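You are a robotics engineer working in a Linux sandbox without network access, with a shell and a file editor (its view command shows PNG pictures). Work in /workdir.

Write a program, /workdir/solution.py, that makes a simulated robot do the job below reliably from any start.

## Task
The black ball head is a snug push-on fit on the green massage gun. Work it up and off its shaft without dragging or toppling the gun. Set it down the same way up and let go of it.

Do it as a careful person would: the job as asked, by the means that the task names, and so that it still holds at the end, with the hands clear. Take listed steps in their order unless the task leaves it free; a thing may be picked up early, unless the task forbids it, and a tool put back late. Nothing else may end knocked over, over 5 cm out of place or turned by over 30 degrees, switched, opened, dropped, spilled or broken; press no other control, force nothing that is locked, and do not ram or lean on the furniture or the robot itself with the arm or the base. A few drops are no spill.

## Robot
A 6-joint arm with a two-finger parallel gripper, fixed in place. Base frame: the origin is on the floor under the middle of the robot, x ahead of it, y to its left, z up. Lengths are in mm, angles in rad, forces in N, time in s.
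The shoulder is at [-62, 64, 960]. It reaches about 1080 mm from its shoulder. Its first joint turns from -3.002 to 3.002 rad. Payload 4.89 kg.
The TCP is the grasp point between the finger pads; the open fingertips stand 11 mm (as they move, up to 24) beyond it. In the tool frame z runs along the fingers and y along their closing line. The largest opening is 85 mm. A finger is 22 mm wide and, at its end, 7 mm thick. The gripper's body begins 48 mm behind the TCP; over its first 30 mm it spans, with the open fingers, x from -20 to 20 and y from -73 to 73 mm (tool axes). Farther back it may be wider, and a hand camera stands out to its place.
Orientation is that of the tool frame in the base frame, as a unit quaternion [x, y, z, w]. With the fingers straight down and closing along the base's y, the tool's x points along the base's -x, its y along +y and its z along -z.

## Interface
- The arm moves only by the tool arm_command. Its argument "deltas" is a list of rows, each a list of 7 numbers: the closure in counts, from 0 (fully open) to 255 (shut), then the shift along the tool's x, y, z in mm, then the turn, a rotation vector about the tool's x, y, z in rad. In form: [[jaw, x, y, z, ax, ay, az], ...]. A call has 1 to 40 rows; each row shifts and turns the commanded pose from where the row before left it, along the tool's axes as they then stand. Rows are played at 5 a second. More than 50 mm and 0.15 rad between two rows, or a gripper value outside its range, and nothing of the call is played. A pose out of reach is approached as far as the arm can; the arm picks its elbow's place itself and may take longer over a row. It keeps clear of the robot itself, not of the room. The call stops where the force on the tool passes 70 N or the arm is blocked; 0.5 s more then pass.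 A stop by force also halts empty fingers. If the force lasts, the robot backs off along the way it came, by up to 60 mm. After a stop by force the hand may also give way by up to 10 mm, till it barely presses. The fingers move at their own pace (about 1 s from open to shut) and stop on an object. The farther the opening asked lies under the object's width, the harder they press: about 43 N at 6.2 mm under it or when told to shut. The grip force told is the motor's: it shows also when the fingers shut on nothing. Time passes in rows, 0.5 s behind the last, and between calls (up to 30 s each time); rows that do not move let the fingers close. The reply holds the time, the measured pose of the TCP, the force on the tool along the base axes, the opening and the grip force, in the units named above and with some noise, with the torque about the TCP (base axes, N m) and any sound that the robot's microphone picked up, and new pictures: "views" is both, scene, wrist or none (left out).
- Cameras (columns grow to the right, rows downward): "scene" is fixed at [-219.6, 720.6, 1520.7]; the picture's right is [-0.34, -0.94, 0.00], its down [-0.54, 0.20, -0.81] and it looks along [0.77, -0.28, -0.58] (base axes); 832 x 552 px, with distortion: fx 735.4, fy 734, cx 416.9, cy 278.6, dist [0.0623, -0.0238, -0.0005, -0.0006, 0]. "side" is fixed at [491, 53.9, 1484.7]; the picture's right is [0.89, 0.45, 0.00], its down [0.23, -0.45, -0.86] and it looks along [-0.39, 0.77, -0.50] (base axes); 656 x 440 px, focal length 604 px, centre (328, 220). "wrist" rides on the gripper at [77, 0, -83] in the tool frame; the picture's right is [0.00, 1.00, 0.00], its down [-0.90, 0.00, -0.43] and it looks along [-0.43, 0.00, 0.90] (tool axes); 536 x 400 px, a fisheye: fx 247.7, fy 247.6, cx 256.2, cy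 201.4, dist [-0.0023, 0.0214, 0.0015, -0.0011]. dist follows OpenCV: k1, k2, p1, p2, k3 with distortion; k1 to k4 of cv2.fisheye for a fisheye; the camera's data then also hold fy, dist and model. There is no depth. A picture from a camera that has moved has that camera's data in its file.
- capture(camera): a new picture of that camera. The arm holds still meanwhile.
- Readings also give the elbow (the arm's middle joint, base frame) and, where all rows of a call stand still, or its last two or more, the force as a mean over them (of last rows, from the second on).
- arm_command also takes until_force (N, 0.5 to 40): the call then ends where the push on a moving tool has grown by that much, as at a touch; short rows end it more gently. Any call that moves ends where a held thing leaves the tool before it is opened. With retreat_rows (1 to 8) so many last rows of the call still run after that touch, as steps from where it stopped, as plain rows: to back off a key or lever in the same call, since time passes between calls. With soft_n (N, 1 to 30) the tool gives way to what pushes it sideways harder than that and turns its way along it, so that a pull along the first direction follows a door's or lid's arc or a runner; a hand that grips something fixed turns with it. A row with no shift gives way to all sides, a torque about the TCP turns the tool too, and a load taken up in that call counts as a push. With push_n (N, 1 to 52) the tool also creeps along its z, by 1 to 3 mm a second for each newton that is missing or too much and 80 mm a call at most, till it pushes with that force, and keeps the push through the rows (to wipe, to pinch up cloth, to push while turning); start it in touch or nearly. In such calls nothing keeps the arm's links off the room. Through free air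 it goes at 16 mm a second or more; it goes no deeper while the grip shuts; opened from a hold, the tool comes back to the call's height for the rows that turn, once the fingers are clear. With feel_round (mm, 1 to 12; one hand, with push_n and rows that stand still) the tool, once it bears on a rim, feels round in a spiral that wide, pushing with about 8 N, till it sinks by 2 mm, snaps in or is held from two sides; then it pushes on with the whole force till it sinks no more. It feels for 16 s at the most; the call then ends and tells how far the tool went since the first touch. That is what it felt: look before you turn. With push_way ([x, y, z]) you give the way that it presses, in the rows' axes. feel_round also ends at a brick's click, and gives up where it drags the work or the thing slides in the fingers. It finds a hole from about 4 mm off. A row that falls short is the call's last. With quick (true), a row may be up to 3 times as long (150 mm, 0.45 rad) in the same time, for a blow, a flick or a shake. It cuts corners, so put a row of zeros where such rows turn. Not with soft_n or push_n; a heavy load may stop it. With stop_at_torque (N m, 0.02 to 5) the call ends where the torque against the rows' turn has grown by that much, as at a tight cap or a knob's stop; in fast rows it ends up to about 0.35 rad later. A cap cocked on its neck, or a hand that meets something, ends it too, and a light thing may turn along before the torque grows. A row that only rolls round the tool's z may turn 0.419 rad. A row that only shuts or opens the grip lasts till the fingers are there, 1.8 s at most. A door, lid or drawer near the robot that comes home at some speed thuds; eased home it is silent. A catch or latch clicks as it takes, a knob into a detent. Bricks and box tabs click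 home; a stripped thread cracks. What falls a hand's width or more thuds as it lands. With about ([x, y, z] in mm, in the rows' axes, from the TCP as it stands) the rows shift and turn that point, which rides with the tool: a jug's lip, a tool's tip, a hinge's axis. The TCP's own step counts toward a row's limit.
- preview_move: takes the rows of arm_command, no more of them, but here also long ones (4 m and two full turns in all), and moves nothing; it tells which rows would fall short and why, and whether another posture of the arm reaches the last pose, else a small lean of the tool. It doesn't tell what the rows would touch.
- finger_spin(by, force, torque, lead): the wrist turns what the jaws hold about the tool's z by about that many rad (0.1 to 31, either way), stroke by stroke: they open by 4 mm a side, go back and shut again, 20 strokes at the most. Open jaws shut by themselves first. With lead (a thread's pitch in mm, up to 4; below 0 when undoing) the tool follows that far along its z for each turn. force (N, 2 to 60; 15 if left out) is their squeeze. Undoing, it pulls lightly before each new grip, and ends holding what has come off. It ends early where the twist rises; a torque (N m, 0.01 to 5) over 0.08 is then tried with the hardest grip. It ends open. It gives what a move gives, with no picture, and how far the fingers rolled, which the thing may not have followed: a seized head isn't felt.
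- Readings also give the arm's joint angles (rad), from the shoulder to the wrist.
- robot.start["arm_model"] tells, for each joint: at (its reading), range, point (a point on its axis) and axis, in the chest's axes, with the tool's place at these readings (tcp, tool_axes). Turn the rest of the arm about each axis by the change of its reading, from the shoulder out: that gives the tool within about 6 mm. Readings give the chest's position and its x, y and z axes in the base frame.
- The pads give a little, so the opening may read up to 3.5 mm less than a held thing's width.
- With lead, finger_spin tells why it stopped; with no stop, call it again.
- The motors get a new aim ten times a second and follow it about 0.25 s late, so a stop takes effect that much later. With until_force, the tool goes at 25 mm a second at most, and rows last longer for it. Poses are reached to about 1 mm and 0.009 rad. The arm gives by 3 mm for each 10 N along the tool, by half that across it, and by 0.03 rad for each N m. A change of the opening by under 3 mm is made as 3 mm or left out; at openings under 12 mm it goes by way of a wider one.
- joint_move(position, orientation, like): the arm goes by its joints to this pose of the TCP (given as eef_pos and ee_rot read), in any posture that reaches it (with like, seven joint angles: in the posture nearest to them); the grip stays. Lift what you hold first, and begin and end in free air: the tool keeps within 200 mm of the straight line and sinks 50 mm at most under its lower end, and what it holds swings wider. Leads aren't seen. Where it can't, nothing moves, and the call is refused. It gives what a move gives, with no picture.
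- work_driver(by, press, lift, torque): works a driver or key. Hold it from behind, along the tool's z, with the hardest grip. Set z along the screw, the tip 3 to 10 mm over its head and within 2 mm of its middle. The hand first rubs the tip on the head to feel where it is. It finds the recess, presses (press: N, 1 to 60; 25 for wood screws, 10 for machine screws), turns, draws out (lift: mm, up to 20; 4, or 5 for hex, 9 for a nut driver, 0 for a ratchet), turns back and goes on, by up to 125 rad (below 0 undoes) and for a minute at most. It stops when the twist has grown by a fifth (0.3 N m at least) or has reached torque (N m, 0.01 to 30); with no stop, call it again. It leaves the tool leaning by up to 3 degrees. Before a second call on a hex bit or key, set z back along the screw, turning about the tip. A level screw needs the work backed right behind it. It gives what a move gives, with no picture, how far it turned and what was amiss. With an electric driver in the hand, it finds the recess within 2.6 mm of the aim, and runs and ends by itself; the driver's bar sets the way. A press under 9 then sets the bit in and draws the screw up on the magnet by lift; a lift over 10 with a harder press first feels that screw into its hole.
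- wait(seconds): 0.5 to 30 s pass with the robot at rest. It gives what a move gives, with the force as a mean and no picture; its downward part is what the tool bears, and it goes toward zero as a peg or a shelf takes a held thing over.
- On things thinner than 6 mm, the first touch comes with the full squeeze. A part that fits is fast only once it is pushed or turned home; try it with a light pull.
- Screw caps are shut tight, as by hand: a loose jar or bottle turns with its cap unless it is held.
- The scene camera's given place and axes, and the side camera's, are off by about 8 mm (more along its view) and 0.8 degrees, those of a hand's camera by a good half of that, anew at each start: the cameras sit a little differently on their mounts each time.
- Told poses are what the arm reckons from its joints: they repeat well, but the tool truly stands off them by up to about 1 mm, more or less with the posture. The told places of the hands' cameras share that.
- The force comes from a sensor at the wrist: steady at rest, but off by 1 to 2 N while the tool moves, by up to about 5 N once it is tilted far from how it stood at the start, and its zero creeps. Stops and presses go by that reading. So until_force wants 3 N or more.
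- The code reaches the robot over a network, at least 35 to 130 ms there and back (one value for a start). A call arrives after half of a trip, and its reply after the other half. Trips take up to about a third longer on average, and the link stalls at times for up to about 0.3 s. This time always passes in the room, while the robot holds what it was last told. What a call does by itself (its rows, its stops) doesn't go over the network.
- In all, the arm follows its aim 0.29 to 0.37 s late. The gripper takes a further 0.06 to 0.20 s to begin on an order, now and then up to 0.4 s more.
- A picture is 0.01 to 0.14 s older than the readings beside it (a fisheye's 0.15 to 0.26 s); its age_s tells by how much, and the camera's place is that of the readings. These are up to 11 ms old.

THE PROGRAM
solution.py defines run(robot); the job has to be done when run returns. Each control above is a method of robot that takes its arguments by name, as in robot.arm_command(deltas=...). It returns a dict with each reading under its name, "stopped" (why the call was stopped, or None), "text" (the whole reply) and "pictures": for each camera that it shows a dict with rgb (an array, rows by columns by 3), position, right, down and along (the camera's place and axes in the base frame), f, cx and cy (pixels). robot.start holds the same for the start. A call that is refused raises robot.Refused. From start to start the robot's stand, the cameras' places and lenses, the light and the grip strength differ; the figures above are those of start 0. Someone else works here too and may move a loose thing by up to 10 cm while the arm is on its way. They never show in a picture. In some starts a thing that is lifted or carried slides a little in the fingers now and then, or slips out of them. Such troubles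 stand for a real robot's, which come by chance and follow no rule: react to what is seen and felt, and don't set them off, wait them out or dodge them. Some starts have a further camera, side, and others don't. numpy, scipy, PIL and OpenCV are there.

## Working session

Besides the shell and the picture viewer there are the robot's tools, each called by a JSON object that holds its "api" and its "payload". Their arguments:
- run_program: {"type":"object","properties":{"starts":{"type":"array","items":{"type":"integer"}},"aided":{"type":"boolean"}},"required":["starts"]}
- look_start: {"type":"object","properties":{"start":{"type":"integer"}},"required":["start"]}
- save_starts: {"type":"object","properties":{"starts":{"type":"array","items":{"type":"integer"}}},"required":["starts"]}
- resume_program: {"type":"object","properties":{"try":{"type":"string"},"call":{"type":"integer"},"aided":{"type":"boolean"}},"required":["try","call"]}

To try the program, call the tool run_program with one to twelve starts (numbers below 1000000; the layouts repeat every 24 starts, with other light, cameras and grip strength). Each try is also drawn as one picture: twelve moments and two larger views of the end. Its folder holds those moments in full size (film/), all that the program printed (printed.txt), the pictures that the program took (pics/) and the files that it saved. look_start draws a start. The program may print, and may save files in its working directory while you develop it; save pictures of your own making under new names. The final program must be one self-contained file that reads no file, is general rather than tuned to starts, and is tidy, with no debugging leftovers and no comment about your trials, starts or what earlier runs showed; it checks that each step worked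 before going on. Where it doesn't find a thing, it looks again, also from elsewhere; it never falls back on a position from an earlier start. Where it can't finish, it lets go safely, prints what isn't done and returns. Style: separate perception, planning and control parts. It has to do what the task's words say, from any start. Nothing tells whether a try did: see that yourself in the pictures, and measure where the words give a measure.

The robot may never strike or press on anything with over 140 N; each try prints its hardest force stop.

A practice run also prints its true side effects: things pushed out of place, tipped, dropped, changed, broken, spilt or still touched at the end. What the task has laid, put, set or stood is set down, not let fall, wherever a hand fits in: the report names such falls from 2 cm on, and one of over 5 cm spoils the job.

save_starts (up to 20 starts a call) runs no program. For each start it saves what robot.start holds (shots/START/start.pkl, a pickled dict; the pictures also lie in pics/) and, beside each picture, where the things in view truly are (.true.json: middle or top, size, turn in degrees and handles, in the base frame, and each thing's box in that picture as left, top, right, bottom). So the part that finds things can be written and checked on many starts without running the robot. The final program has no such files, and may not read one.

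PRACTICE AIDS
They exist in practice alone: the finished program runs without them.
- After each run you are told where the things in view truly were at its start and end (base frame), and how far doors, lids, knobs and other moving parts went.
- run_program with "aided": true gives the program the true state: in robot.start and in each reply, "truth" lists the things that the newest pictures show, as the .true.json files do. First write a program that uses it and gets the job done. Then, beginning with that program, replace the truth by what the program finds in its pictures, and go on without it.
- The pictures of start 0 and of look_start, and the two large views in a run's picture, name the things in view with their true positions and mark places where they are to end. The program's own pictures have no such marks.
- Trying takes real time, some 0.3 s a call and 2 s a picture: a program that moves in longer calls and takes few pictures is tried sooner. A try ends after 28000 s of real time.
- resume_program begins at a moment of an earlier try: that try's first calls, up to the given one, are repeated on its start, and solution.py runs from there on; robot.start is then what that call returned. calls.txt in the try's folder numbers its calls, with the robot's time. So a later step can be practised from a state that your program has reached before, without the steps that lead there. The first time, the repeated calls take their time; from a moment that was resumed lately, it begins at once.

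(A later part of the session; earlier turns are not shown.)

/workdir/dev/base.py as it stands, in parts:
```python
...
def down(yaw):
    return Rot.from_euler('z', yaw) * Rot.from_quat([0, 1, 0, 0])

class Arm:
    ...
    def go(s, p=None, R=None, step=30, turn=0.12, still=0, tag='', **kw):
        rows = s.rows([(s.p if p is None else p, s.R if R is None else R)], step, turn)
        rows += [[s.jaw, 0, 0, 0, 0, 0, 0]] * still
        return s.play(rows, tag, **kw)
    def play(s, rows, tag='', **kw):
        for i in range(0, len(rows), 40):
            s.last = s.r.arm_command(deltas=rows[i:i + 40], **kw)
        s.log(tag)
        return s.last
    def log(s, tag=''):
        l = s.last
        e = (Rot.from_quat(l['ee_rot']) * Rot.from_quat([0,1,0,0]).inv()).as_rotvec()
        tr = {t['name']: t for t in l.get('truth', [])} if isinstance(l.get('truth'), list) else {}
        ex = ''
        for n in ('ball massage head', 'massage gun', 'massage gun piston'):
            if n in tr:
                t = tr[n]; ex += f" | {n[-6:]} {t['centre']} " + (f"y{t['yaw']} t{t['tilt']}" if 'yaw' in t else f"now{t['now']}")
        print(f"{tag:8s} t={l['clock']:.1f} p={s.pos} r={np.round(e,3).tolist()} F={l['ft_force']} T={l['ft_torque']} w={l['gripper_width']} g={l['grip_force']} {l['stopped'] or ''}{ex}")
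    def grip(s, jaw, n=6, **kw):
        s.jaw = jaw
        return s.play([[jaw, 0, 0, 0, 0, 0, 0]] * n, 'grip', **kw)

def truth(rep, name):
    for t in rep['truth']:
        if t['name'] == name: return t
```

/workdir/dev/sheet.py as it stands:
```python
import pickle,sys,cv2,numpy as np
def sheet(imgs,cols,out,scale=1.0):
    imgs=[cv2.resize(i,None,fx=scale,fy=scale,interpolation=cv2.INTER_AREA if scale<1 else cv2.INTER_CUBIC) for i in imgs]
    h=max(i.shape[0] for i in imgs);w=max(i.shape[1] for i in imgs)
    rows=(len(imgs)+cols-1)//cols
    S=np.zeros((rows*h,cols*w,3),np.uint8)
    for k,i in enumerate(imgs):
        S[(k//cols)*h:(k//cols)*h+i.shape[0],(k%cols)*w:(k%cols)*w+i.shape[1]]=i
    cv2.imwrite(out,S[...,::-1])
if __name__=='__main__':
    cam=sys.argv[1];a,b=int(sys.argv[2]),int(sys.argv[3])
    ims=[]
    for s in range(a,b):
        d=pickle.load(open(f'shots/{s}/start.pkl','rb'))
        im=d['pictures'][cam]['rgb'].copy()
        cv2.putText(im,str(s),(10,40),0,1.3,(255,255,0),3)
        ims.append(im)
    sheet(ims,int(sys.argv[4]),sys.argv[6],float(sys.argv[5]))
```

```bash
cd /workdir; cut -c1-260 runs/003_start0/printed.txt; ls runs/003_start0 runs/003_start0/pics | head -40; grep -E '^(pull|grip|at)' runs/003_start15/printed.txt | cut -c1-250 | head -18
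```

```text
<class 'list'> [{'name': 'massage gun piston', 'centre': [363.0, 688.0, 978.0], 'moves': 'slides', 'axis': [0.0, 0.0, 1.0], 'now': -0.0, 'shut_open': [0.0, 8.0]}, {'name': 'ball massage head', 'centre': [363.0, 688.0, 1009.0], 'size': [44.0, 44.0, 54.0], 'yaw'
above    t=3.5 p=[ 363.2  688.6 1200.6] r=[-0.002, 0.002, 1.082] F=[0.5, 0.1, 0.5] T=[-0.02, 0.06, -0.01] w=85.0 g=0.1  | e head [363.0, 688.0, 1009.0] y-52.0 t0 | ge gun [393.0, 728.0, 915.0] y143.0 t0 | piston [363.0, 688.0, 978.0] now-0.0
above    t=5.3 p=[ 362.8  687.8 1119.7] r=[-0.002, 0.002, 1.082] F=[-0.3, 0.0, 0.8] T=[-0.01, -0.06, 0.0] w=85.0 g=0.0  | e head [363.0, 688.0, 1009.0] y-52.0 t0 | ge gun [393.0, 728.0, 915.0] y143.0 t0 | piston [363.0, 688.0, 978.0] now-0.0
above    t=6.8 p=[ 363.2  688.1 1059.8] r=[-0.002, 0.002, 1.082] F=[-0.3, -0.2, 1.1] T=[0.02, -0.04, 0.0] w=85.0 g=0.1  | e head [363.0, 688.0, 1009.0] y-52.0 t0 | ge gun [393.0, 728.0, 915.0] y143.0 t0 | piston [363.0, 688.0, 978.0] now-0.0
at       t=9.2 p=[ 363.1  688.  1014.1] r=[-0.002, 0.002, 1.082] F=[-0.5, 0.1, 0.6] T=[-0.01, -0.07, 0.01] w=85.0 g=0.1  | e head [363.0, 688.0, 1009.0] y-52.0 t0 | ge gun [393.0, 728.0, 915.0] y143.0 t0 | piston [363.0, 688.0, 978.0] now-0.0
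clock: 9.2
eef_pos: [363.1, 688.0, 1014.1]
ee_rot: [-0.515, 0.857, -0.001, -0.001]
ft_force: [-0.5, 0.1, 0.6]
mean force: [-0.25, 0.22, 0.52]
ft_torque: [-0.01, -0.07, 0.01]
gripper_width: 85.0
grip_force: 0.1
joint angles: [0.977, 0.632, 0.0, 1.059, 1.689, 1.571, -0.105]
elbow: [194.9, 211.9, 1303.0]
joints allow a turn about the tool's z of: [3.142, -2.793]
chest position: [0.1, 0.0, 960.0]
chest axes: [[1.0, 0.0, 0.0], [0.0, 1.0, 0.0], [0.0, 0.0, 1.0]]
grip     t=12.6 p=[ 363.3  687.8 1014.4] r=[0.0, 0.002, 1.082] F=[-0.3, 0.0, 0.5] T=[-0.08, -0.19, 0.02] w=43.8 g=41.2  | e head [363.0, 688.0, 1009.0] y-52.0 t0 | ge gun [393.0, 728.0, 915.0] y143.0 t0 | piston [363.0, 688.0, 978.0] now-0.0
clock: 12.6
eef_pos: [363.3, 687.8, 1014.4]
ee_rot: [-0.515, 0.857, 0.0, -0.001]
ft_force: [-0.3, 0.0, 0.5]
mean force: [-0.28, 0.03, 0.65]
ft_torque: [-0.08, -0.19, 0.02]
gripper_width: 43.8
grip_force: 41.2
joint angles: [0.976, 0.63, 0.0, 1.059, 1.689, 1.569, -0.105]
elbow: [194.9, 211.9, 1303.0]
joints allow a turn about the tool's z of: [3.142, -2.793]
chest position: [0.1, 0.0, 960.0]
chest axes: [[1.0, 0.0, 0.0], [0.0, 1.0, 0.0], [0.0, 0.0, 1.0]]
pull     t=14.1 p=[ 363.3  687.7 1015.1] r=[0.0, 0.002, 1.082] F=[-0.1, -0.2, -0.3] T=[-0.06, -0.16, 0.0] w=43.8 g=40.8  | e head [363.0, 688.0, 1010.0] y-52.0 t0 | ge gun [393.0, 728.0, 915.0] y143.0 t0 | piston [363.0, 688.0, 978.0] now0.7
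pull     t=15.7 p=[ 363.3  687.7 1016.7] r=[0.0, 0.002, 1.082] F=[0.3, -0.1, -0.7] T=[-0.05, -0.04, 0.0] w=43.8 g=40.7  | e head [363.0, 688.0, 1012.0] y-52.0 t0 | ge gun [393.0, 728.0, 915.0] y143.0 t0 | piston [363.0, 688.0, 980.0] now2.5
pull     t=17.2 p=[ 363.2  687.7 1018.7] r=[0.0, 0.002, 1.082] F=[0.1, 0.2, -0.1] T=[-0.02, 0.07, -0.04] w=43.8 g=40.7  | e head [363.0, 688.0, 1014.0] y-52.0 t0 | ge gun [393.0, 728.0, 915.0] y143.0 t0 | piston [363.0, 688.0, 982.0] now4.3
pull     t=18.8 p=[ 363.3  687.7 1019.8] r=[0.0, 0.002, 1.082] F=[0.0, 0.1, -0.2] T=[-0.01, 0.03, 0.0] w=43.8 g=40.1  | e head [363.0, 688.0, 1015.0] y-52.0 t0 | ge gun [393.0, 728.0, 915.0] y143.0 t0 | piston [363.0, 688.0, 983.0] now5.5
pull     t=20.4 p=[ 363.3  687.6 1021.6] r=[0.0, 0.002, 1.082] F=[0.8, -0.3, -0.6] T=[-0.02, 0.02, -0.02] w=43.8 g=40.4  | e head [363.0, 688.0, 1017.0] y-52.0 t0 | ge gun [393.0, 728.0, 915.0] y143.0 t0 | piston [363.0, 688.0, 985.0] now7.3
pull     t=21.9 p=[ 363.1  687.8 1022.4] r=[0.0, 0.002, 1.082] F=[-0.1, 0.4, -1.8] T=[-0.09, -0.05, -0.02] w=43.8 g=41.1  | e head [363.0, 688.0, 1017.0] y-52.0 t0 | ge gun [393.0, 728.0, 915.0] y143.0 t0 | piston [363.0, 688.0, 986.0] now8.0
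pull     t=23.5 p=[ 363.2  688.  1022.4] r=[0.0, 0.002, 1.082] F=[0.3, 0.8, -5.3] T=[-0.08, -0.01, -0.01] w=43.8 g=41.0  | e head [363.0, 688.0, 1017.0] y-52.0 t0 | ge gun [393.0, 728.0, 915.0] y143.0 t0 | piston [363.0, 688.0, 986.0] now8.0
pull     t=25.0 p=[ 363.3  688.2 1023.1] r=[0.0, 0.004, 1.082] F=[0.3, 0.7, -6.9] T=[-0.12, 0.09, -0.01] w=43.8 g=40.1  | e head [363.0, 688.0, 1018.0] y-52.0 t0 | ge gun [393.0, 727.0, 915.0] y143.0 t1 | piston [363.0, 688.0, 986.0] now8.0
pull     t=26.6 p=[ 363.2  688.5 1024.7] r=[0.0, 0.004, 1.082] F=[0.1, 0.1, -7.5] T=[-0.02, 0.05, -0.02] w=43.8 g=40.7  | e head [363.0, 688.0, 1020.0] y-52.0 t1 | ge gun [392.0, 726.0, 915.0] y143.0 t2 | piston [363.0, 688.0, 988.0] now8.0
pull     t=28.1 p=[ 363.   687.8 1026.5] r=[0.0, 0.004, 1.082] F=[0.6, 0.1, -8.5] T=[-0.03, 0.1, -0.01] w=43.8 g=40.8  | e head [363.0, 688.0, 1022.0] y-52.0 t1 | ge gun [392.0, 724.0, 916.0] y143.0 t3 | piston [363.0, 687.0, 989.0] now8.0
pull     t=29.7 p=[ 363.1  688.  1028. ] r=[0.0, 0.004, 1.082] F=[0.4, 0.0, -8.1] T=[0.0, 0.08, -0.01] w=43.8 g=40.4  | e head [363.0, 688.0, 1023.0] y-52.0 t1 | ge gun [391.0, 723.0, 917.0] y143.0 t4 | piston [362.0, 687.0, 990.0] now8.0
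pull     t=31.2 p=[ 363.1  688.2 1029.3] r=[0.0, 0.002, 1.082] F=[0.2, 0.1, -7.8] T=[-0.03, 0.05, -0.01] w=43.8 g=40.1  | e head [363.0, 688.0, 1024.0] y-52.0 t1 | ge gun [391.0, 723.0, 918.0] y143.0 t4 | piston [362.0, 687.0, 992.0] now8.0
pull     t=32.8 p=[ 363.1  688.3 1030.7] r=[0.0, 0.002, 1.082] F=[0.7, 0.7, -8.0] T=[-0.1, 0.12, -0.01] w=43.8 g=40.4  | e head [363.0, 688.0, 1026.0] y-52.0 t1 | ge gun [390.0, 722.0, 919.0] y143.0 t5 | piston [362.0, 687.0, 993.0] now8.0
pull     t=34.3 p=[ 363.1  687.9 1032.4] r=[0.0, 0.004, 1.082] F=[-0.2, 0.4, -8.5] T=[-0.06, 0.02, 0.0] w=43.8 g=40.2  | e head [363.0, 688.0, 1027.0] y-52.0 t1 | ge gun [390.0, 721.0, 919.0] y143.0 t5 | piston [362.0, 686.0, 994.0] now8.0
pull     t=35.9 p=[ 363.1  688.  1033.7] r=[0.0, 0.002, 1.082] F=[0.3, 0.2, -8.0] T=[-0.02, 0.06, -0.01] w=43.8 g=40.1  | e head [363.0, 688.0, 1029.0] y-52.0 t2 | ge gun [389.0, 720.0, 920.0] y143.0 t6 | piston [362.0, 686.0, 996.0] now8.0
pull     t=37.5 p=[ 363.2  688.4 1034.9] r=[0.0, 0.002, 1.082] F=[-0.2, 0.2, -8.8] T=[-0.05, -0.01, -0.02] w=43.8 g=40.3  | e head [363.0, 688.0, 1030.0] y-52.0 t2 | ge gun [389.0, 720.0, 921.0] y143.0 t6 | piston [362.0, 686.0, 997.0] now8.0
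pull     t=39.1 p=[ 363.3  688.4 1036.2] r=[0.0, 0.004, 1.082] F=[-0.7, 0.0, -8.7] T=[-0.02, -0.06, -0.02] w=43.8 g=40.7  | e head [363.0, 688.0, 1031.0] y-52.0 t2 | ge gun [388.0, 719.0, 922.0] y143.0 t7 | piston [362.0, 687.0, 998.0] now8.0
pull     t=40.6 p=[ 362.9  688.  1038. ] r=[0.0, 0.004, 1.082] F=[-0.4, 0.0, -8.3] T=[-0.07, 0.01, -0.01] w=43.8 g=40.4  | e head [363.0, 688.0, 1033.0] y-52.0 t2 | ge gun [387.0, 718.0, 923.0] y143.0 t7 | piston [362.0, 686.0, 1000.0] now8.0
pull     t=42.2 p=[ 362.8  688.3 1039.3] r=[0.0, 0.004, 1.082] F=[-0.3, 0.0, -8.8] T=[-0.06, 0.01, -0.01] w=43.8 g=39.9  | e head [363.0, 688.0, 1034.0] y-52.0 t3 | ge gun [387.0, 718.0, 924.0] y143.0 t8 | piston [362.0, 686.0, 1001.0] now8.0
pull     t=43.7 p=[ 362.8  688.6 1041.4] r=[0.0, 0.004, 1.082] F=[-0.5, 0.0, -8.2] T=[-0.06, -0.02, -0.02] w=43.8 g=40.8  | e head [363.0, 688.0, 1036.0] y-52.0 t3 | ge gun [387.0, 717.0, 926.0] y143.0 t8 | piston [362.0, 686.0, 1003.0] now8.0
pull     t=45.3 p=[ 363.1  688.6 1042.7] r=[0.0, 0.004, 1.082] F=[-0.1, 0.0, -8.6] T=[-0.05, 0.04, -0.02] w=43.8 g=39.7  | e head [363.0, 688.0, 1038.0] y-52.0 t3 | ge gun [387.0, 717.0, 927.0] y143.0 t8 | piston [362.0, 686.0, 1004.0] now8.0
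pull     t=46.9 p=[ 362.7  688.1 1044.2] r=[0.0, 0.004, 1.082] F=[-0.2, 0.0, -8.7] T=[-0.03, 0.02, -0.01] w=43.8 g=40.9  | e head [363.0, 688.0, 1039.0] y-52.0 t3 | ge gun [386.0, 716.0, 929.0] y143.0 t9 | piston [361.0, 686.0, 1006.0] now8.0
clock: 46.9
eef_pos: [362.7, 688.1, 1044.2]
ee_rot: [-0.515, 0.857, 0.0, -0.002]
ft_force: [-0.2, 0.0, -8.7]
mean force: [-0.18, -0.06, -8.67]
ft_torque: [-0.03, 0.02, -0.01]
gripper_width: 43.8
grip_force: 40.9
joint angles: [0.977, 0.625, 0.0, 0.99, 1.613, 1.569, -0.105]
elbow: [193.9, 210.2, 1305.1]
joints allow a turn about the tool's z of: [3.142, -2.793]
chest position: [0.2, 0.2, 960.0]
chest axes: [[1.0, 0.0, -0.0001], [0.0, 1.0, -0.0002], [0.0001, 0.0002, 1.0]]
         t=48.0 p=[ 362.7  688.1 1044.2] r=[0.0, 0.004, 1.082] F=[-0.2, 0.1, -8.6] T=[-0.05, 0.02, -0.02] w=43.8 g=39.8  | e head [363.0, 688.0, 1040.0] y-52.0 t3 | ge gun [386.0, 716.0, 929.0] y143.0 t9 | piston [361.0, 685.0, 1006.0] now8.0
runs/003_start0:
calls.txt
film
film.png
pics
printed.txt
solution.py

runs/003_start0/pics:
000_scene.json
000_scene.png
000_side.json
000_side.png
000_wrist.json
000_wrist.png
001_scene.json
001_scene.png
001_wrist.json
001_wrist.png
002_scene.json
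002_scene.png
002_wrist.json
002_wrist.png
003_scene.json
003_scene.png
003_wrist.json
003_wrist.png
004_scene.json
004_scene.png
004_wrist.json
004_wrist.png
005_scene.json
005_scene.png
005_wrist.json
005_wrist.png
006_scene.json
006_scene.png
007_scene.json
007_scene.png
008_scene.json
at       t=9.4 p=[ 206.3  762.3 1014.4] r=[-0.002, -0.004, 1.304] F=[0.0, -0.1, 0.0] T=[0.0, 0.0, 0.0] w=85.3 g=0.1  | e head [206.0, 762.0, 1009.0] y-39.0 t0 | ge gun [227.0, 808.0, 915.0] y156.0 t0 | piston [206.0, 762.0, 978.0] now-0.0
gripper_width: 85.3
grip_force: 0.1
grip     t=12.8 p=[ 206.5  762.2 1014.8] r=[-0.002, -0.004, 1.304] F=[0.0, -1.2, 0.3] T=[0.11, -0.05, -0.03] w=43.7 g=41.5  | e head [206.0, 762.0, 1009.0] y-39.0 t0 | ge gun [227.0, 808.0, 915.0] y156.0 t0 | piston [206.0, 762.0, 978.0] now-0.0
gripper_width: 43.7
grip_force: 41.5
pull     t=14.4 p=[ 206.4  762.3 1015.5] r=[0.0, -0.002, 1.304] F=[-0.5, -0.5, -1.2] T=[0.06, -0.07, 0.01] w=43.7 g=41.7  | e head [206.0, 762.0, 1010.0] y-39.0 t0 | ge gun [227.0, 808.0, 915.0] y156.0 t0 | piston [206.0, 762.0, 978.0] now0.8
pull     t=16.1 p=[ 206.4  762.3 1017.4] r=[-0.002, -0.004, 1.304] F=[0.6, -0.6, -0.1] T=[0.03, -0.04, -0.02] w=43.7 g=41.7  | e head [206.0, 762.0, 1012.0] y-39.0 t0 | ge gun [227.0, 808.0, 915.0] y156.0 t0 | piston [206.0, 762.0, 980.0] now2.5
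pull     t=17.6 p=[ 206.3  762.4 1018.6] r=[-0.002, -0.004, 1.304] F=[0.4, -0.3, -0.6] T=[0.05, 0.13, -0.01] w=43.7 g=41.4  | e head [206.0, 762.0, 1013.0] y-39.0 t0 | ge gun [227.0, 808.0, 915.0] y156.0 t0 | piston [206.0, 762.0, 981.0] now3.7
pull     t=19.3 p=[ 206.4  762.2 1020.2] r=[-0.002, -0.004, 1.304] F=[-0.1, 0.1, -0.5] T=[-0.02, -0.01, 0.02] w=43.7 g=41.7  | e head [206.0, 762.0, 1015.0] y-39.0 t0 | ge gun [227.0, 808.0, 915.0] y156.0 t0 | piston [206.0, 762.0, 983.0] now5.5
pull     t=20.9 p=[ 206.5  762.5 1021.4] r=[0.0, -0.002, 1.304] F=[-0.2, 0.6, -0.8] T=[-0.1, -0.04, -0.01] w=43.7 g=41.5  | e head [206.0, 762.0, 1016.0] y-39.0 t0 | ge gun [227.0, 808.0, 915.0] y156.0 t0 | piston [206.0, 762.0, 984.0] now6.7
pull     t=22.5 p=[ 206.4  762.5 1022.6] r=[0.0, -0.002, 1.304] F=[-0.1, -0.9, -1.8] T=[0.12, -0.01, 0.0] w=43.7 g=41.4  | e head [206.0, 762.0, 1017.0] y-39.0 t0 | ge gun [227.0, 808.0, 915.0] y156.0 t0 | piston [206.0, 762.0, 986.0] now8.0
pull     t=24.2 p=[ 206.5  762.7 1022.7] r=[0.0, -0.002, 1.304] F=[0.0, 0.0, -5.3] T=[0.06, -0.03, -0.01] w=43.7 g=40.7  | e head [206.0, 762.0, 1017.0] y-39.0 t0 | ge gun [227.0, 808.0, 915.0] y156.0 t0 | piston [206.0, 762.0, 986.0] now8.0
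pull     t=25.8 p=[ 205.8  762.7 1024. ] r=[0.0, -0.002, 1.304] F=[-0.1, 0.1, -6.8] T=[0.0, 0.06, -0.01] w=43.7 g=41.3  | e head [206.0, 762.0, 1019.0] y-39.0 t0 | ge gun [225.0, 806.0, 914.0] y156.0 t2 | piston [206.0, 762.0, 986.0] now8.0
pull     t=27.4 p=[ 206.1  763.1 1025.4] r=[0.0, -0.002, 1.304] F=[0.7, 0.0, -8.5] T=[0.0, 0.11, -0.01] w=43.7 g=41.5  | e head [206.0, 762.0, 1020.0] y-39.0 t0 | ge gun [225.0, 805.0, 915.0] y156.0 t2 | piston [206.0, 762.0, 988.0] now8.0
pull     t=29.0 p=[ 206.1  762.4 1027.1] r=[0.0, -0.002, 1.304] F=[-0.1, 0.0, -7.7] T=[-0.06, 0.03, -0.01] w=43.7 g=41.8  | e head [206.0, 762.0, 1022.0] y-39.0 t0 | ge gun [225.0, 804.0, 916.0] y156.0 t3 | piston [206.0, 761.0, 989.0] now8.0
pull     t=31.3 p=[ 206.3  762.8 1030.5] r=[0.0, -0.006, 1.304] F=[0.4, -0.5, -1.0] T=[0.04, 0.07, -0.01] w=43.7 g=36.4  | e head [205.0, 759.0, 1018.0] y-39.0 t1 | ge gun [225.0, 805.0, 915.0] y156.0 t1 | piston [205.0, 760.0, 985.0] now6.5
pull     t=32.9 p=[ 206.3  762.5 1032.1] r=[0.0, -0.006, 1.304] F=[0.1, -0.4, -1.9] T=[0.02, 0.04, 0.01] w=43.7 g=36.6  | e head [205.0, 759.0, 1019.0] y-39.0 t1 | ge gun [225.0, 805.0, 915.0] y156.0 t1 | piston [205.0, 760.0, 986.0] now8.0
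```

View /workdir/runs/003_start0/film.png

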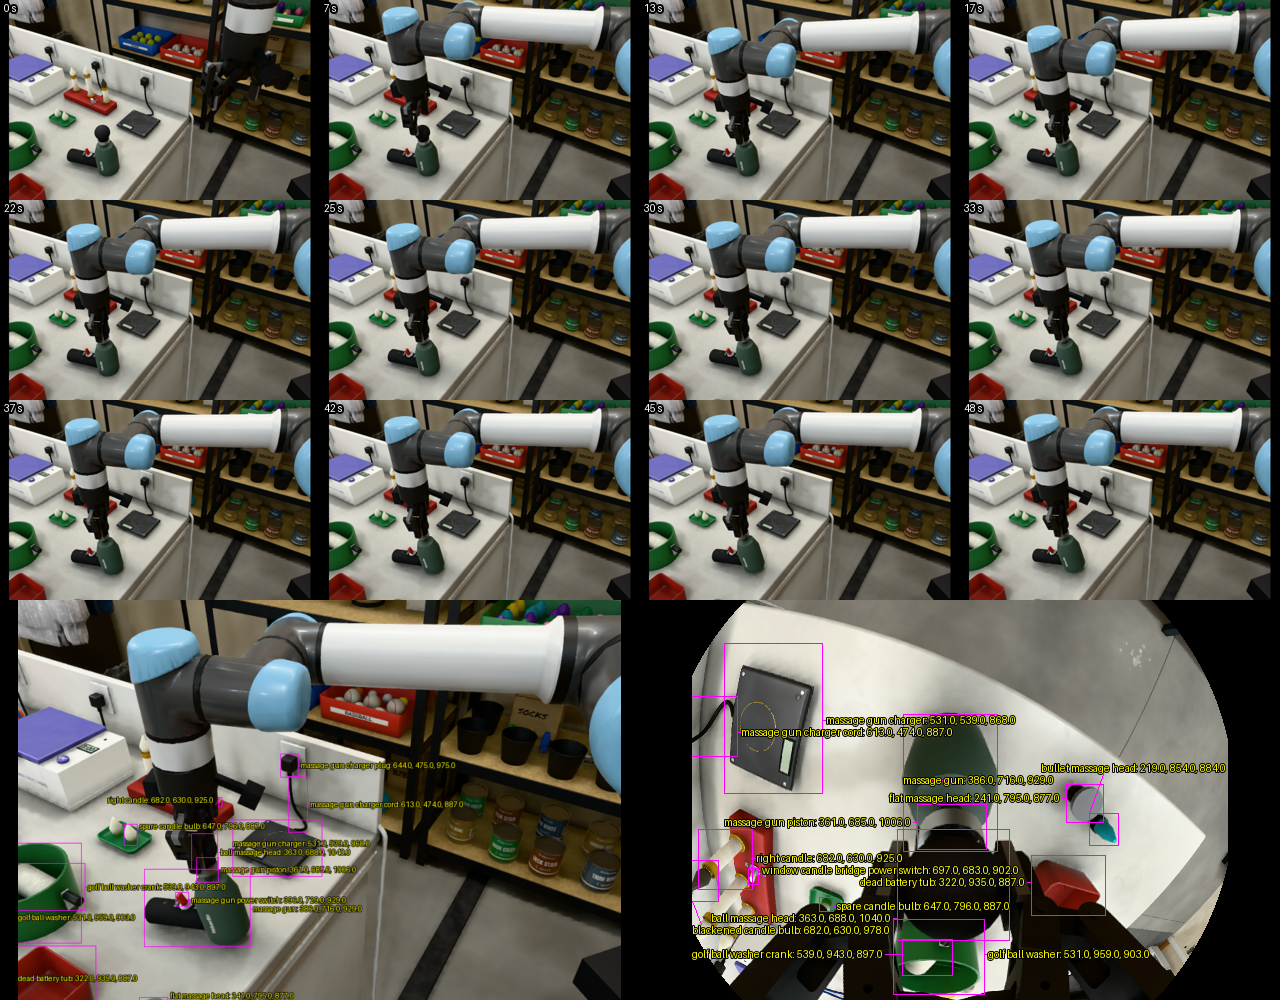

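```bash
cd /workdir; python3 - <<'E'
import re
s=open('dev/base.py').read()
s=s.replace('''print(f"{tag:8s} t={l['clock']:.1f} p={s.pos} r={np.round(e,3).tolist()} F={l['ft_force']} T={l['ft_torque']} w={l['gripper_width']} g={l['grip_force']} {l['stopped'] or ''}{ex}")''',
'''print(f"{tag:6s} t={l['clock']:.1f} cz={s.p[2]:.1f} p={s.pos} rz={e[2]:.3f} F={l.get('mean force', l['ft_force'])} T={l['ft_torque']} w={l['gripper_width']} g={l['grip_force']:.0f} {l['stopped'] or ''}{ex}".replace('.0,',',').replace('.0]',']').replace(', ',','))''')
s=s.replace("{n[-6:]} ","{n[-4:]}")
open('dev/base.py','w').write(s)
E
cat > dev/exp2.py <<'E'
def run(robot):
    a = Arm(robot)
    c = np.array(truth(robot.start, 'massage gun piston')['centre'], float)
    yaw = np.arctan2(c[1], c[0])
    R = down(yaw)
    a.go([c[0], c[1], 1120], R, still=2, tag='above', views='both')
    c = np.array(truth(a.last, 'massage gun piston')['centre'], float)
    a.go([c[0], c[1], 1012], R, step=10, still=3, tag='at', views='both')
    print(list(a.last))
    a.grip(255, 8, views='wrist')
    a.go(a.p + [0, 0, 9.5], step=2, still=3, tag='pull', views='wrist')
    for i in range(16):
        f = a.last['mean force'][2]
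        a.go(a.p + [0, 0, np.clip((4.5 + f) * 0.3, -1, 2)], still=3, tag='pull', views='wrist')
        a.go(R=down(yaw + 0.2 * (-1) ** i), turn=0.05, still=3, tag='twist', views='wrist')
    a.go(still=1, views='both')
E
cat dev/base.py dev/exp2.py > solution.py
```

```text
(no output)
```

{"api": "run_program", "payload": {"starts": [0], "aided": true}}

```text
start 0: the program ran to its end; ended at 86 s after 37 calls; force stops 0; side effects: head ball is still touched; picture: runs/004_start0/film.png
truly, at the start (base frame, mm): massage gun piston middle [363.0, 688.0, 978.0], slid to -0.0 (shut 0.0, open 8.0); ball massage head middle [363.0, 688.0, 1009.0], turned -52.0 degrees
truly, at the end (base frame, mm): massage gun piston middle [361.0, 687.0, 986.0], slid to 8.0 (shut 0.0, open 8.0); ball massage head middle [362.0, 688.0, 1021.0], turned -64.0 degrees; massage gun middle [398.0, 719.0, 914.0], turned 131.0 degrees; massage gun power switch middle [410.0, 729.0, 916.0], turned to -0.0 degrees (shut 0.0, open 36.0); flat massage head middle [241.0, 795.0, 877.0], turned -52.0 degrees; bullet massage head middle [219.0, 854.0, 884.0], turned -52.0 degrees; massage gun charger middle [531.0, 539.0, 868.0], turned -142.0 degrees; dead battery tub middle [322.0, 935.0, 887.0], turned -142.0 degrees; blackened candle bulb middle [682.0, 630.0, 978.0], turned -52.0 degrees; spare candle bulb middle [647.0, 796.0, 887.0], turned -52.0 degrees; golf ball washer crank middle [539.0, 943.0, 897.0], turned to 0.0 degrees (shut 0.0, open 360.0); right candle middle [682.0, 630.0, 925.0], turned to -0.0 degrees (shut -6.0, open 6.0); golf ball washer middle [531.0, 959.0, 903.0], turned -142.0 degrees; window candle bridge power switch middle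 [697.0, 683.0, 902.0], turned to -0.0 degrees (shut 0.0, open 36.0); massage gun charger plug middle [644.0, 475.0, 975.0], turned -142.0 degrees; massage gun charger cord middle [613.0, 474.0, 887.0]
truly, parts that move: massage gun piston slides from 0 (shut) to 8 (open) mm: -0 at the start, -0 to 8 on the way, 8 at the end; massage gun power switch turns from 0 (shut) to 36 (open) degrees: -0 at the start, -0 to -0 on the way, -0 at the end; right candle turns from -6 (shut) to 6 (open) degrees: -0 at the start, -0 to -0 on the way, -0 at the end; golf ball washer crank turns from 0 (shut) to 360 (open) degrees: 0 at the start, 0 to 0 on the way, 0 at the end; window candle bridge power switch turns from 0 (shut) to 36 (open) degrees: -0 at the start, -0 to -0 on the way, -0 at the end
0.03,0.03] w=43.0 g=40  | head[363,688,1020] y-64.0 t2 |  gun[398,719,914] y131.0 t2 | ston[362,687,987] now8.0
twist  t=62.2 cz=1023.9 p=[ 363.4  688.6 1022.7] rz=1.277 F=[0.32,-0.56,-5.5] T=[0.05,-0.08,-0.01] w=43.0 g=40  | head[363,688,1020] y-41.0 t2 |  gun[386,729,914] y153.0 t2 | ston[363,687,987] now8.0
pull   t=63.8 cz=1023.6 p=[ 363.2  687.8 1022.6] rz=1.277 F=[1,0.15,-3.47] T=[0.11,0.01,-0.02] w=43.0 g=41  | head[363,687,1020] y-41.0 t2 |  gun[386,729,915] y153.0 t2 | ston[363,686,986] now8.0
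twist  t=66.9 cz=1023.6 p=[ 362.8  688.3 1023. ] rz=0.880 F=[-0.21,-0.03,-2.75] T=[0.03,0.05,-0.01] w=43.0 g=40  | head[362,688,1020] y-64.0 t2 |  gun[398,719,914] y130.0 t2 | ston[362,687,986] now8.0
pull   t=68.5 cz=1024.2 p=[ 362.8  688.3 1023. ] rz=0.880 F=[0.05,-0.07,-2.63] T=[0.06,0.06,0] w=43.0 g=40  | head[362,688,1020] y-64.0 t2 |  gun[398,719,914] y130.0 t2 | ston[362,687,986] now8.0
twist  t=71.4 cz=1024.2 p=[ 363.1  687.8 1023.2] rz=1.280 F=[0.79,-0.32,-3.02] T=[0.04,-0.06,-0.01] w=43.0 g=40  | head[363,687,1020] y-41.0 t2 |  gun[386,729,914] y153.0 t2 | ston[363,686,987] now8.0
pull   t=72.9 cz=1024.6 p=[ 363.2  687.8 1023.2] rz=1.280 F=[0.11,-0.59,-5.22] T=[0.07,-0.01,-0.03] w=43.0 g=40  | head[363,687,1021] y-41.0 t2 |  gun[386,729,914] y153.0 t2 | ston[363,686,987] now8.0
twist  t=76.1 cz=1024.6 p=[ 363.1  688.3 1023.5] rz=0.878 F=[-0.34,0.31,-5.41] T=[0.03,-0.03,0.01] w=43.0 g=40  | head[363,688,1021] y-64.0 t2 |  gun[398,719,914] y130.0 t2 | ston[362,687,986] now8.0
pull   t=77.6 cz=1024.3 p=[ 363.1  688.3 1023.5] rz=0.878 F=[-0.6,-0.27,-3.09] T=[0,-0.04,0] w=43.0 g=40  | head[363,688,1021] y-64.0 t2 |  gun[398,719,914] y130.0 t2 | ston[362,687,986] now8.0
twist  t=80.8 cz=1024.3 p=[ 363.2  687.9 1023.5] rz=1.281 F=[0.15,0.02,-2.59] T=[0.03,-0.03,-0.01] w=43.0 g=41  | head[363,687,1021] y-41.0 t3 |  gun[385,729,914] y153.0 t2 | ston[363,686,986] now8.0
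pull   t=82.3 cz=1024.9 p=[ 363.2  687.9 1023.5] rz=1.281 F=[-0.19,-0.18,-4.76] T=[0.03,-0.02,-0.01] w=43.0 g=40  | head[363,687,1021] y-41.0 t3 |  gun[385,729,914] y153.0 t2 | ston[363,686,986] now8.0
twist  t=85.2 cz=1024.9 p=[ 362.9  688.2 1023.8] rz=0.880 F=[-0.11,0.54,-2.7] T=[0.03,0.06,0.01] w=43.0 g=40  | head[362,688,1021] y-64.0 t2 |  gun[398,719,914] y131.0 t2 | ston[361,687,987] now8.0
       t=86.4 cz=1024.9 p=[ 362.9  688.2 1023.8] rz=0.880 F=[-0.12,0.65,-2.47] T=[0.02,0.04,0.01] w=43.0 g=40  | head[362,688,1021] y-64.0 t2 |  gun[398,719,914] y131.0 t2 | ston[361,687,986] now8.0
```

```bash
cd /workdir; head -24 runs/004_start0/printed.txt | cut -c1-330
```

```text
above  t=3.5 cz=1120.0 p=[ 362.9  688.4 1119.5] rz=1.087 F=[0.43,0.48,0.71] T=[-0.01,0.06,-0.01] w=85.0 g=0  | head[363,688,1009] y-52.0 t0 |  gun[393,728,915] y143.0 t0 | ston[363,688,978] now-0.0
at     t=7.1 cz=1012.0 p=[ 362.8  688.4 1011.5] rz=1.085 F=[-0.19,-0.1,1.07] T=[0.03,-0.04,0.01] w=85.0 g=0  | head[363,688,1009] y-52.0 t0 |  gun[393,728,915] y143.0 t0 | ston[363,688,978] now-0.0
['stopped', 'text', 'clock', 'eef_pos', 'ee_rot', 'ft_force', 'mean force', 'ft_torque', 'gripper_width', 'grip_force', 'joint angles', 'elbow', "joints allow a turn about the tool's z of", 'chest position', 'chest axes', 'truth', 'pictures']
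grip   t=10.2 cz=1012.0 p=[ 363.   688.2 1011.9] rz=1.087 F=[0.31,-0.44,0.59] T=[-0.01,0.01,0.01] w=43.0 g=40  | head[363,688,1009] y-52.0 t0 |  gun[393,728,915] y143.0 t0 | ston[363,688,978] now-0.0
pull   t=12.6 cz=1021.5 p=[ 363.2  688.3 1020.1] rz=1.087 F=[-0.14,0.92,-4.33] T=[-0.14,0,-0.01] w=43.0 g=40  | head[363,688,1018] y-52.0 t0 |  gun[393,728,915] y143.0 t0 | ston[363,688,986] now8.0
pull   t=14.1 cz=1021.6 p=[ 363.2  688.3 1020.1] rz=1.087 F=[-0.07,1.11,-4.97] T=[-0.1,-0.03,-0.03] w=43.0 g=41  | head[363,688,1018] y-52.0 t0 |  gun[393,728,915] y143.0 t0 | ston[363,688,986] now8.0
twist  t=16.3 cz=1021.6 p=[ 363.8  688.1 1020.4] rz=1.284 F=[0.34,-0.02,-3.5] T=[-0.11,-0.1,-0.03] w=43.0 g=40  | head[364,688,1018] y-41.0 t1 |  gun[386,732,915] y154.0 t1 | ston[364,687,986] now8.0
pull   t=17.8 cz=1021.9 p=[ 362.9  688.8 1020.3] rz=1.284 F=[0.25,0.32,-5] T=[-0.1,-0.14,-0.04] w=43.0 g=40  | head[363,688,1018] y-41.0 t1 |  gun[385,732,915] y154.0 t1 | ston[363,688,986] now8.0
twist  t=21.0 cz=1021.9 p=[ 362.9  688.4 1020.6] rz=0.884 F=[-0.34,1.05,-2.21] T=[0.02,0.04,0] w=43.0 g=41  | head[363,688,1018] y-64.0 t1 |  gun[398,720,914] y131.0 t2 | ston[362,688,986] now8.0
pull   t=22.5 cz=1022.5 p=[ 363.   688.7 1020.6] rz=0.884 F=[0.28,0.49,-4.72] T=[0.01,0.06,0] w=43.0 g=40  | head[363,688,1018] y-64.0 t1 |  gun[398,720,914] y131.0 t2 | ston[362,688,986] now8.0
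twist  t=25.5 cz=1022.5 p=[ 363.3  688.4 1021.2] rz=1.283 F=[-0.25,-0.2,-5.97] T=[0.03,-0.03,-0.03] w=43.0 g=40  | head[363,688,1019] y-41.0 t1 |  gun[385,730,914] y154.0 t2 | ston[363,687,986] now8.0
pull   t=27.0 cz=1022.1 p=[ 363.3  688.4 1021.2] rz=1.283 F=[-0.51,-0.44,-3.59] T=[-0.01,-0.03,-0.01] w=43.0 g=40  | head[363,688,1019] y-41.0 t1 |  gun[385,730,914] y154.0 t2 | ston[363,687,986] now8.0
twist  t=30.2 cz=1022.1 p=[ 362.9  688.7 1021.2] rz=0.883 F=[-0.17,0.48,-2.26] T=[0.02,0.03,0] w=43.0 g=40  | head[362,688,1019] y-64.0 t1 |  gun[398,720,914] y131.0 t2 | ston[362,688,986] now8.0
pull   t=31.7 cz=1022.8 p=[ 362.4  687.9 1021.2] rz=0.883 F=[-0.06,0.63,-4.59] T=[0.02,-0.04,0.01] w=43.0 g=40  | head[362,688,1019] y-64.0 t1 |  gun[398,719,914] y131.0 t2 | ston[362,687,986] now8.0
twist  t=34.6 cz=1022.8 p=[ 362.7  688.3 1021.6] rz=1.280 F=[0.52,0.06,-5.88] T=[-0.04,0.03,-0.02] w=43.0 g=40  | head[363,688,1019] y-41.0 t2 |  gun[385,730,914] y153.0 t2 | ston[363,687,987] now8.0
pull   t=36.2 cz=1022.4 p=[ 362.8  688.3 1021.6] rz=1.280 F=[0.26,-0.61,-3.73] T=[-0.03,0.03,-0.01] w=43.0 g=40  | head[363,688,1019] y-41.0 t2 |  gun[385,730,914] y153.0 t2 | ston[363,687,987] now8.0
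twist  t=39.3 cz=1022.4 p=[ 363.2  688.3 1021.6] rz=0.884 F=[-0.99,0.72,-2.38] T=[-0.05,0.02,0.02] w=43.0 g=40  | head[363,688,1019] y-64.0 t2 |  gun[399,719,914] y131.0 t2 | ston[362,687,986] now8.0
pull   t=40.9 cz=1023.0 p=[ 363.2  688.5 1021.6] rz=0.884 F=[-0.28,0.59,-4.55] T=[-0.05,-0.02,0.01] w=43.0 g=40  | head[363,688,1019] y-64.0 t2 |  gun[399,719,914] y131.0 t2 | ston[362,687,986] now8.0
twist  t=44.0 cz=1023.0 p=[ 363.5  688.4 1021.9] rz=1.277 F=[0.51,0.03,-3] T=[0.01,-0.01,-0.01] w=43.0 g=40  | head[363,688,1019] y-41.0 t2 |  gun[386,729,914] y153.0 t2 | ston[363,687,987] now8.0
pull   t=45.6 cz=1023.4 p=[ 363.5  688.4 1021.9] rz=1.275 F=[0.14,-0.26,-5.35] T=[0,-0.02,-0.02] w=43.0 g=40  | head[363,688,1019] y-41.0 t2 |  gun[386,729,914] y153.0 t2 | ston[363,687,987] now8.0
twist  t=48.5 cz=1023.4 p=[ 363.5  688.3 1022.2] rz=0.887 F=[-0.55,0.75,-6.11] T=[-0.06,0,0] w=43.0 g=40  | head[363,688,1020] y-64.0 t2 |  gun[399,719,914] y131.0 t2 | ston[362,687,987] now8.0
pull   t=50.1 cz=1023.0 p=[ 363.4  688.4 1022.2] rz=0.887 F=[-0.84,0.4,-3.86] T=[-0.07,-0.05,0] w=43.0 g=40  | head[363,688,1020] y-64.0 t2 |  gun[399,719,914] y131.0 t2 | ston[362,687,986] now8.0
twist  t=53.0 cz=1023.0 p=[ 363.   687.9 1022.3] rz=1.280 F=[1.15,0.24,-2.51] T=[-0.14,0.02,-0.02] w=43.0 g=40  | head[363,687,1020] y-41.0 t2 |  gun[384,730,914] y153.0 t2 | ston[363,686,986] now8.0
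pull   t=54.6 cz=1023.6 p=[ 363.   687.9 1022.3] rz=1.280 F=[0.9,0.15,-2.37] T=[-0.12,-0.02,-0.02] w=43.0 g=40  | head[363,687,1020] y-41.0 t2 |  gun[384,730,914] y153.0 t2 | ston[362,686,986] now8.0
```

```bash
cd /workdir; cat > dev/exp3.py <<'E'
def run(robot):
    a = Arm(robot)
    c = np.array(truth(robot.start, 'massage gun piston')['centre'], float)
    yaw = np.arctan2(c[1], c[0])
    R = down(yaw)
    a.go([c[0], c[1], 1120], R, still=2, tag='above', views='wrist')
    c = np.array(truth(a.last, 'massage gun piston')['centre'], float)
    a.go([c[0], c[1], 1014], R, step=10, still=3, tag='at')
    a.grip(255, 8)
    a.go(a.p + [0, 0, 9.0], step=2, still=3, tag='pull', views='wrist')
    def level(F=4.0):
        f = a.last['mean force'][2]
        a.go(a.p + [0, 0, np.clip((F + f) * 0.3, -1, 2)], still=3, tag='pull', views='wrist')
    level()
    for i in range(2):
        a.last = robot.wait(seconds=15); a.log('wait')
    for axis, amp in (([1, 0, 0], 0.05), ([1, 0, 0], 0.1), ([0, 1, 0], 0.05), ([0, 1, 0], 0.1)):
        for i in range(3):
            level()
            v = np.array(axis) * amp / 2
            rows = [[255, 0, 0, 0, *(s * v)] for s in [1, 1, -1, -1, -1, -1, 1, 1] * 2] + [[255, 0, 0, 0, 0, 0, 0]] * 3
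            a.play([[float(x) for x in r] for r in rows], f'rock{axis}{amp}', about=[0, 0, 27], views='wrist')
    a.go(still=1, views='both')
E
cat dev/base.py dev/exp3.py > solution.py
```

```text
(no output)
```

{"api": "run_program", "payload": {"starts": [0], "aided": true}}

```text
start 0: the program ran to its end; ended at 120 s after 32 calls; force stops 0; side effects: head ball is still touched; picture: runs/005_start0/film.png
truly, at the start (base frame, mm): massage gun piston middle [363.0, 688.0, 978.0], slid to -0.0 (shut 0.0, open 8.0); ball massage head middle [363.0, 688.0, 1009.0], turned -52.0 degrees
truly, at the end (base frame, mm): massage gun piston middle [363.0, 687.0, 978.0], slid to -0.0 (shut 0.0, open 8.0); ball massage head middle [363.0, 687.0, 1032.0], turned -52.0 degrees; massage gun power switch middle [402.0, 740.0, 917.0], turned to -0.0 degrees (shut 0.0, open 36.0); massage gun middle [393.0, 727.0, 915.0], turned 143.0 degrees; flat massage head middle [241.0, 795.0, 877.0], turned -52.0 degrees; bullet massage head middle [219.0, 854.0, 884.0], turned -52.0 degrees; massage gun charger middle [531.0, 539.0, 868.0], turned -142.0 degrees; dead battery tub middle [322.0, 935.0, 887.0], turned -142.0 degrees; blackened candle bulb middle [682.0, 630.0, 978.0], turned -52.0 degrees; golf ball washer crank middle [539.0, 943.0, 897.0], turned to 0.0 degrees (shut 0.0, open 360.0); spare candle bulb middle [647.0, 796.0, 887.0], turned -52.0 degrees; right candle middle [682.0, 630.0, 925.0], turned to -0.0 degrees (shut -6.0, open 6.0); golf ball washer middle [531.0, 959.0, 903.0], turned -142.0 degrees; massage gun charger plug middle [644.0, 475.0, 975.0], turned -142.0 degrees; window candle bridge power switch middle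 [697.0, 683.0, 902.0], turned to -0.0 degrees (shut 0.0, open 36.0); massage gun charger cord middle [613.0, 474.0, 887.0]
truly, parts that move: massage gun piston slides from 0 (shut) to 8 (open) mm: -0 at the start, -0 to 8 on the way, -0 at the end; massage gun power switch turns from 0 (shut) to 36 (open) degrees: -0 at the start, -0 to -0 on the way, -0 at the end; right candle turns from -6 (shut) to 6 (open) degrees: -0 at the start, -0 to -0 on the way, -0 at the end; golf ball washer crank turns from 0 (shut) to 360 (open) degrees: 0 at the start, 0 to 0 on the way, 0 at the end; window candle bridge power switch turns from 0 (shut) to 36 (open) degrees: -0 at the start, -0 to -0 on the way, -0 at the end
-52.0 t1 |  gun[393,727,915] y143.0 t0 | ston[363,687,978] now-0.0
rock[0,1,0]0.05 t=88.1 cz=1030.8 p=[ 362.9  688.2 1030.8] rz=1.087 F=[-0.16,0.09,0.04] T=[-0.03,-0.07,0] w=43.8 g=40  | head[363,688,1026] y-52.0 t1 |  gun[393,727,915] y143.0 t0 | ston[363,687,978] now-0.0
pull   t=89.7 cz=1032.0 p=[ 363.   688.2 1032.4] rz=1.087 F=[-0.16,0.17,0.1] T=[-0.04,-0.03,0] w=43.8 g=40  | head[363,688,1027] y-52.0 t1 |  gun[393,727,915] y143.0 t0 | ston[363,687,978] now-0.0
rock[0,1,0]0.05 t=94.2 cz=1032.0 p=[ 362.9  687.7 1032.4] rz=1.087 F=[0.15,-0.04,0.2] T=[0.01,-0.01,0] w=43.8 g=40  | head[363,687,1027] y-52.0 t1 |  gun[393,727,915] y143.0 t0 | ston[363,687,978] now-0.0
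pull   t=95.8 cz=1033.3 p=[ 363.   687.7 1033. ] rz=1.087 F=[0.19,-0.02,-0.16] T=[0,0.05,0] w=43.8 g=40  | head[363,687,1028] y-52.0 t1 |  gun[393,727,915] y143.0 t0 | ston[363,687,978] now-0.0
rock[0,1,0]0.05 t=100.3 cz=1033.3 p=[ 362.8  688.1 1033.4] rz=1.087 F=[-0.19,-0.35,-0.09] T=[0.01,-0.02,-0.01] w=43.8 g=40  | head[363,688,1028] y-52.0 t0 |  gun[393,727,915] y143.0 t0 | ston[363,687,978] now-0.0
pull   t=101.9 cz=1034.5 p=[ 362.8  688.5 1034.4] rz=1.087 F=[0.22,-0.2,-0.09] T=[0,0.01,0] w=43.8 g=41  | head[363,688,1029] y-52.0 t0 |  gun[393,727,915] y143.0 t0 | ston[363,687,978] now-0.0
rock[0,1,0]0.1 t=106.4 cz=1034.5 p=[ 363.   688.4 1034.3] rz=1.089 F=[0.02,-0.31,0.11] T=[0.02,0.01,-0.01] w=43.8 g=40  | head[363,688,1029] y-52.0 t1 |  gun[393,727,915] y143.0 t0 | ston[363,687,978] now-0.0
pull   t=107.9 cz=1035.7 p=[ 362.9  688.3 1035.7] rz=1.089 F=[0.12,-0.09,0.36] T=[0.04,0.04,-0.01] w=43.8 g=41  | head[363,688,1030] y-52.0 t1 |  gun[393,727,915] y143.0 t0 | ston[363,687,978] now-0.0
rock[0,1,0]0.1 t=112.5 cz=1035.7 p=[ 362.7  688.1 1036.1] rz=1.084 F=[0.25,-0.19,0.51] T=[0,0.04,-0.01] w=43.8 g=40  | head[363,688,1031] y-52.0 t1 |  gun[393,727,915] y143.0 t0 | ston[363,687,978] now-0.0
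pull   t=114.0 cz=1037.0 p=[ 362.4  688.1 1037.4] rz=1.084 F=[0.42,0.11,-0.05] T=[-0.01,0.06,-0.01] w=43.8 g=41  | head[363,688,1032] y-52.0 t1 |  gun[393,727,915] y143.0 t0 | ston[363,687,978] now-0.0
rock[0,1,0]0.1 t=118.6 cz=1037.0 p=[ 362.6  687.6 1037.3] rz=1.084 F=[0.13,-0.25,0.58] T=[0.03,0.04,0] w=43.8 g=40  | head[363,687,1032] y-52.0 t1 |  gun[393,727,915] y143.0 t0 | ston[363,687,978] now-0.0
       t=119.7 cz=1037.0 p=[ 362.6  687.6 1037.4] rz=1.084 F=[0.28,0.01,0.63] T=[-0.02,0.04,0.01] w=43.8 g=40  | head[363,687,1032] y-52.0 t1 |  gun[393,727,915] y143.0 t0 | ston[363,687,978] now-0.0
```

```bash
cd /workdir; head -16 runs/005_start0/printed.txt | cut -c1-330
```

```text
above  t=3.5 cz=1120.0 p=[ 362.9  688.4 1119.5] rz=1.087 F=[0.43,0.48,0.71] T=[-0.01,0.06,-0.01] w=85.0 g=0  | head[363,688,1009] y-52.0 t0 |  gun[393,728,915] y143.0 t0 | ston[363,688,978] now-0.0
at     t=7.1 cz=1014.0 p=[ 362.8  688.3 1014.3] rz=1.085 F=[-0.14,0.02,1.06] T=[0.01,-0.02,0] w=85.0 g=0  | head[363,688,1009] y-52.0 t0 |  gun[393,728,915] y143.0 t0 | ston[363,688,978] now-0.0
grip   t=10.4 cz=1014.0 p=[ 363.1  688.  1014.6] rz=1.085 F=[-0.19,-0.08,1.16] T=[-0.06,-0.08,0] w=43.8 g=41  | head[363,688,1009] y-52.0 t0 |  gun[393,728,915] y143.0 t0 | ston[363,688,978] now-0.0
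pull   t=12.8 cz=1023.0 p=[ 363.2  688.2 1022.7] rz=1.085 F=[-0.34,0.21,-2.56] T=[-0.08,-0.04,-0.01] w=43.8 g=41  | head[363,688,1017] y-52.0 t0 |  gun[393,728,915] y143.0 t0 | ston[363,688,986] now8.0
pull   t=14.3 cz=1023.4 p=[ 363.3  688.2 1022.7] rz=1.085 F=[-0.31,0.24,-2.82] T=[-0.04,-0.07,-0.01] w=43.8 g=40  | head[363,688,1017] y-52.0 t0 |  gun[393,728,915] y143.0 t0 | ston[363,688,986] now8.0
wait   t=29.9 cz=1023.4 p=[ 363.3  688.2 1022.7] rz=1.085 F=[-0.27,0.34,-2.87] T=[-0.04,-0.03,0] w=43.8 g=40  | head[363,688,1018] y-52.0 t0 |  gun[393,728,915] y143.0 t0 | ston[363,688,986] now8.0
wait   t=45.5 cz=1023.4 p=[ 363.3  688.2 1022.8] rz=1.085 F=[-0.35,0.35,-2.8] T=[-0.04,-0.05,-0.01] w=43.8 g=40  | head[363,688,1018] y-52.0 t0 |  gun[393,728,915] y143.0 t0 | ston[363,688,986] now8.0
pull   t=47.0 cz=1023.8 p=[ 363.3  688.3 1022.8] rz=1.085 F=[-0.28,0.39,-3.27] T=[-0.05,-0.07,0] w=43.8 g=40  | head[363,688,1018] y-52.0 t0 |  gun[393,728,915] y143.0 t0 | ston[363,688,986] now8.0
rock[1,0,0]0.05 t=51.5 cz=1023.8 p=[ 362.9  687.7 1023.7] rz=1.084 F=[0.34,-0.25,-0.66] T=[-0.08,0.13,0] w=43.8 g=41  | head[363,687,1019] y-52.0 t0 |  gun[393,728,915] y143.0 t0 | ston[363,687,985] now7.5
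pull   t=53.1 cz=1024.8 p=[ 362.8  687.8 1024.4] rz=1.084 F=[0.05,0.35,-1.97] T=[-0.04,0.12,0.01] w=43.8 g=40  | head[363,688,1019] y-52.0 t0 |  gun[393,728,915] y143.0 t0 | ston[363,687,986] now8.0
rock[1,0,0]0.05 t=57.7 cz=1024.8 p=[ 362.5  687.8 1025.6] rz=1.082 F=[0.22,-0.35,-0.84] T=[0,0.14,0] w=43.8 g=40  | head[362,688,1020] y-52.0 t0 |  gun[393,728,915] y143.0 t0 | ston[362,687,986] now7.8
pull   t=59.2 cz=1025.7 p=[ 362.5  687.9 1025.6] rz=1.082 F=[-0.02,-0.46,-0.72] T=[0.02,0.08,0] w=43.8 g=41  | head[362,688,1020] y-52.0 t1 |  gun[393,728,915] y143.0 t0 | ston[362,688,986] now7.8
rock[1,0,0]0.05 t=63.8 cz=1025.7 p=[ 362.9  687.9 1026. ] rz=1.087 F=[0.63,-0.11,-0.15] T=[0.02,0.04,-0.01] w=43.8 g=41  | head[363,688,1021] y-52.0 t1 |  gun[393,727,915] y143.0 t0 | ston[363,687,978] now-0.0
pull   t=65.3 cz=1026.9 p=[ 362.9  688.2 1026.9] rz=1.087 F=[0.4,-0.25,-0.04] T=[0.02,0.03,-0.02] w=43.8 g=41  | head[363,688,1022] y-52.0 t1 |  gun[393,727,915] y143.0 t0 | ston[363,687,978] now-0.0
rock[1,0,0]0.1 t=69.8 cz=1026.9 p=[ 363.   688.3 1027.6] rz=1.089 F=[0,0.12,0.53] T=[-0.04,-0.06,-0.01] w=43.8 g=41  | head[363,688,1022] y-52.0 t1 |  gun[393,727,915] y143.0 t0 | ston[363,687,978] now-0.0
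pull   t=71.4 cz=1028.3 p=[ 363.3  688.1 1028.5] rz=1.089 F=[-0.02,0.05,0.34] T=[0.02,0,-0.01] w=43.8 g=41  | head[363,688,1023] y-52.0 t1 |  gun[393,727,915] y143.0 t0 | ston[363,687,978] now-0.0
```

```bash
cd /workdir; ls runs/005_start0/pics | tail -4; python3 - <<'E'
import sys,cv2,glob
sys.path.insert(0,'dev')
from sheet import sheet
f=[f'runs/003_start0/pics/00{i}_wrist.png' for i in (1,2,3,4,5)]+[sorted(glob.glob('runs/005_start0/pics/*wrist.png'))[-1]]
sheet([cv2.imread(x)[...,::-1] for x in f],3,'dev/a.png',1.2)
E
```

```text
048_scene.json
048_scene.png
048_wrist.json
048_wrist.png
```

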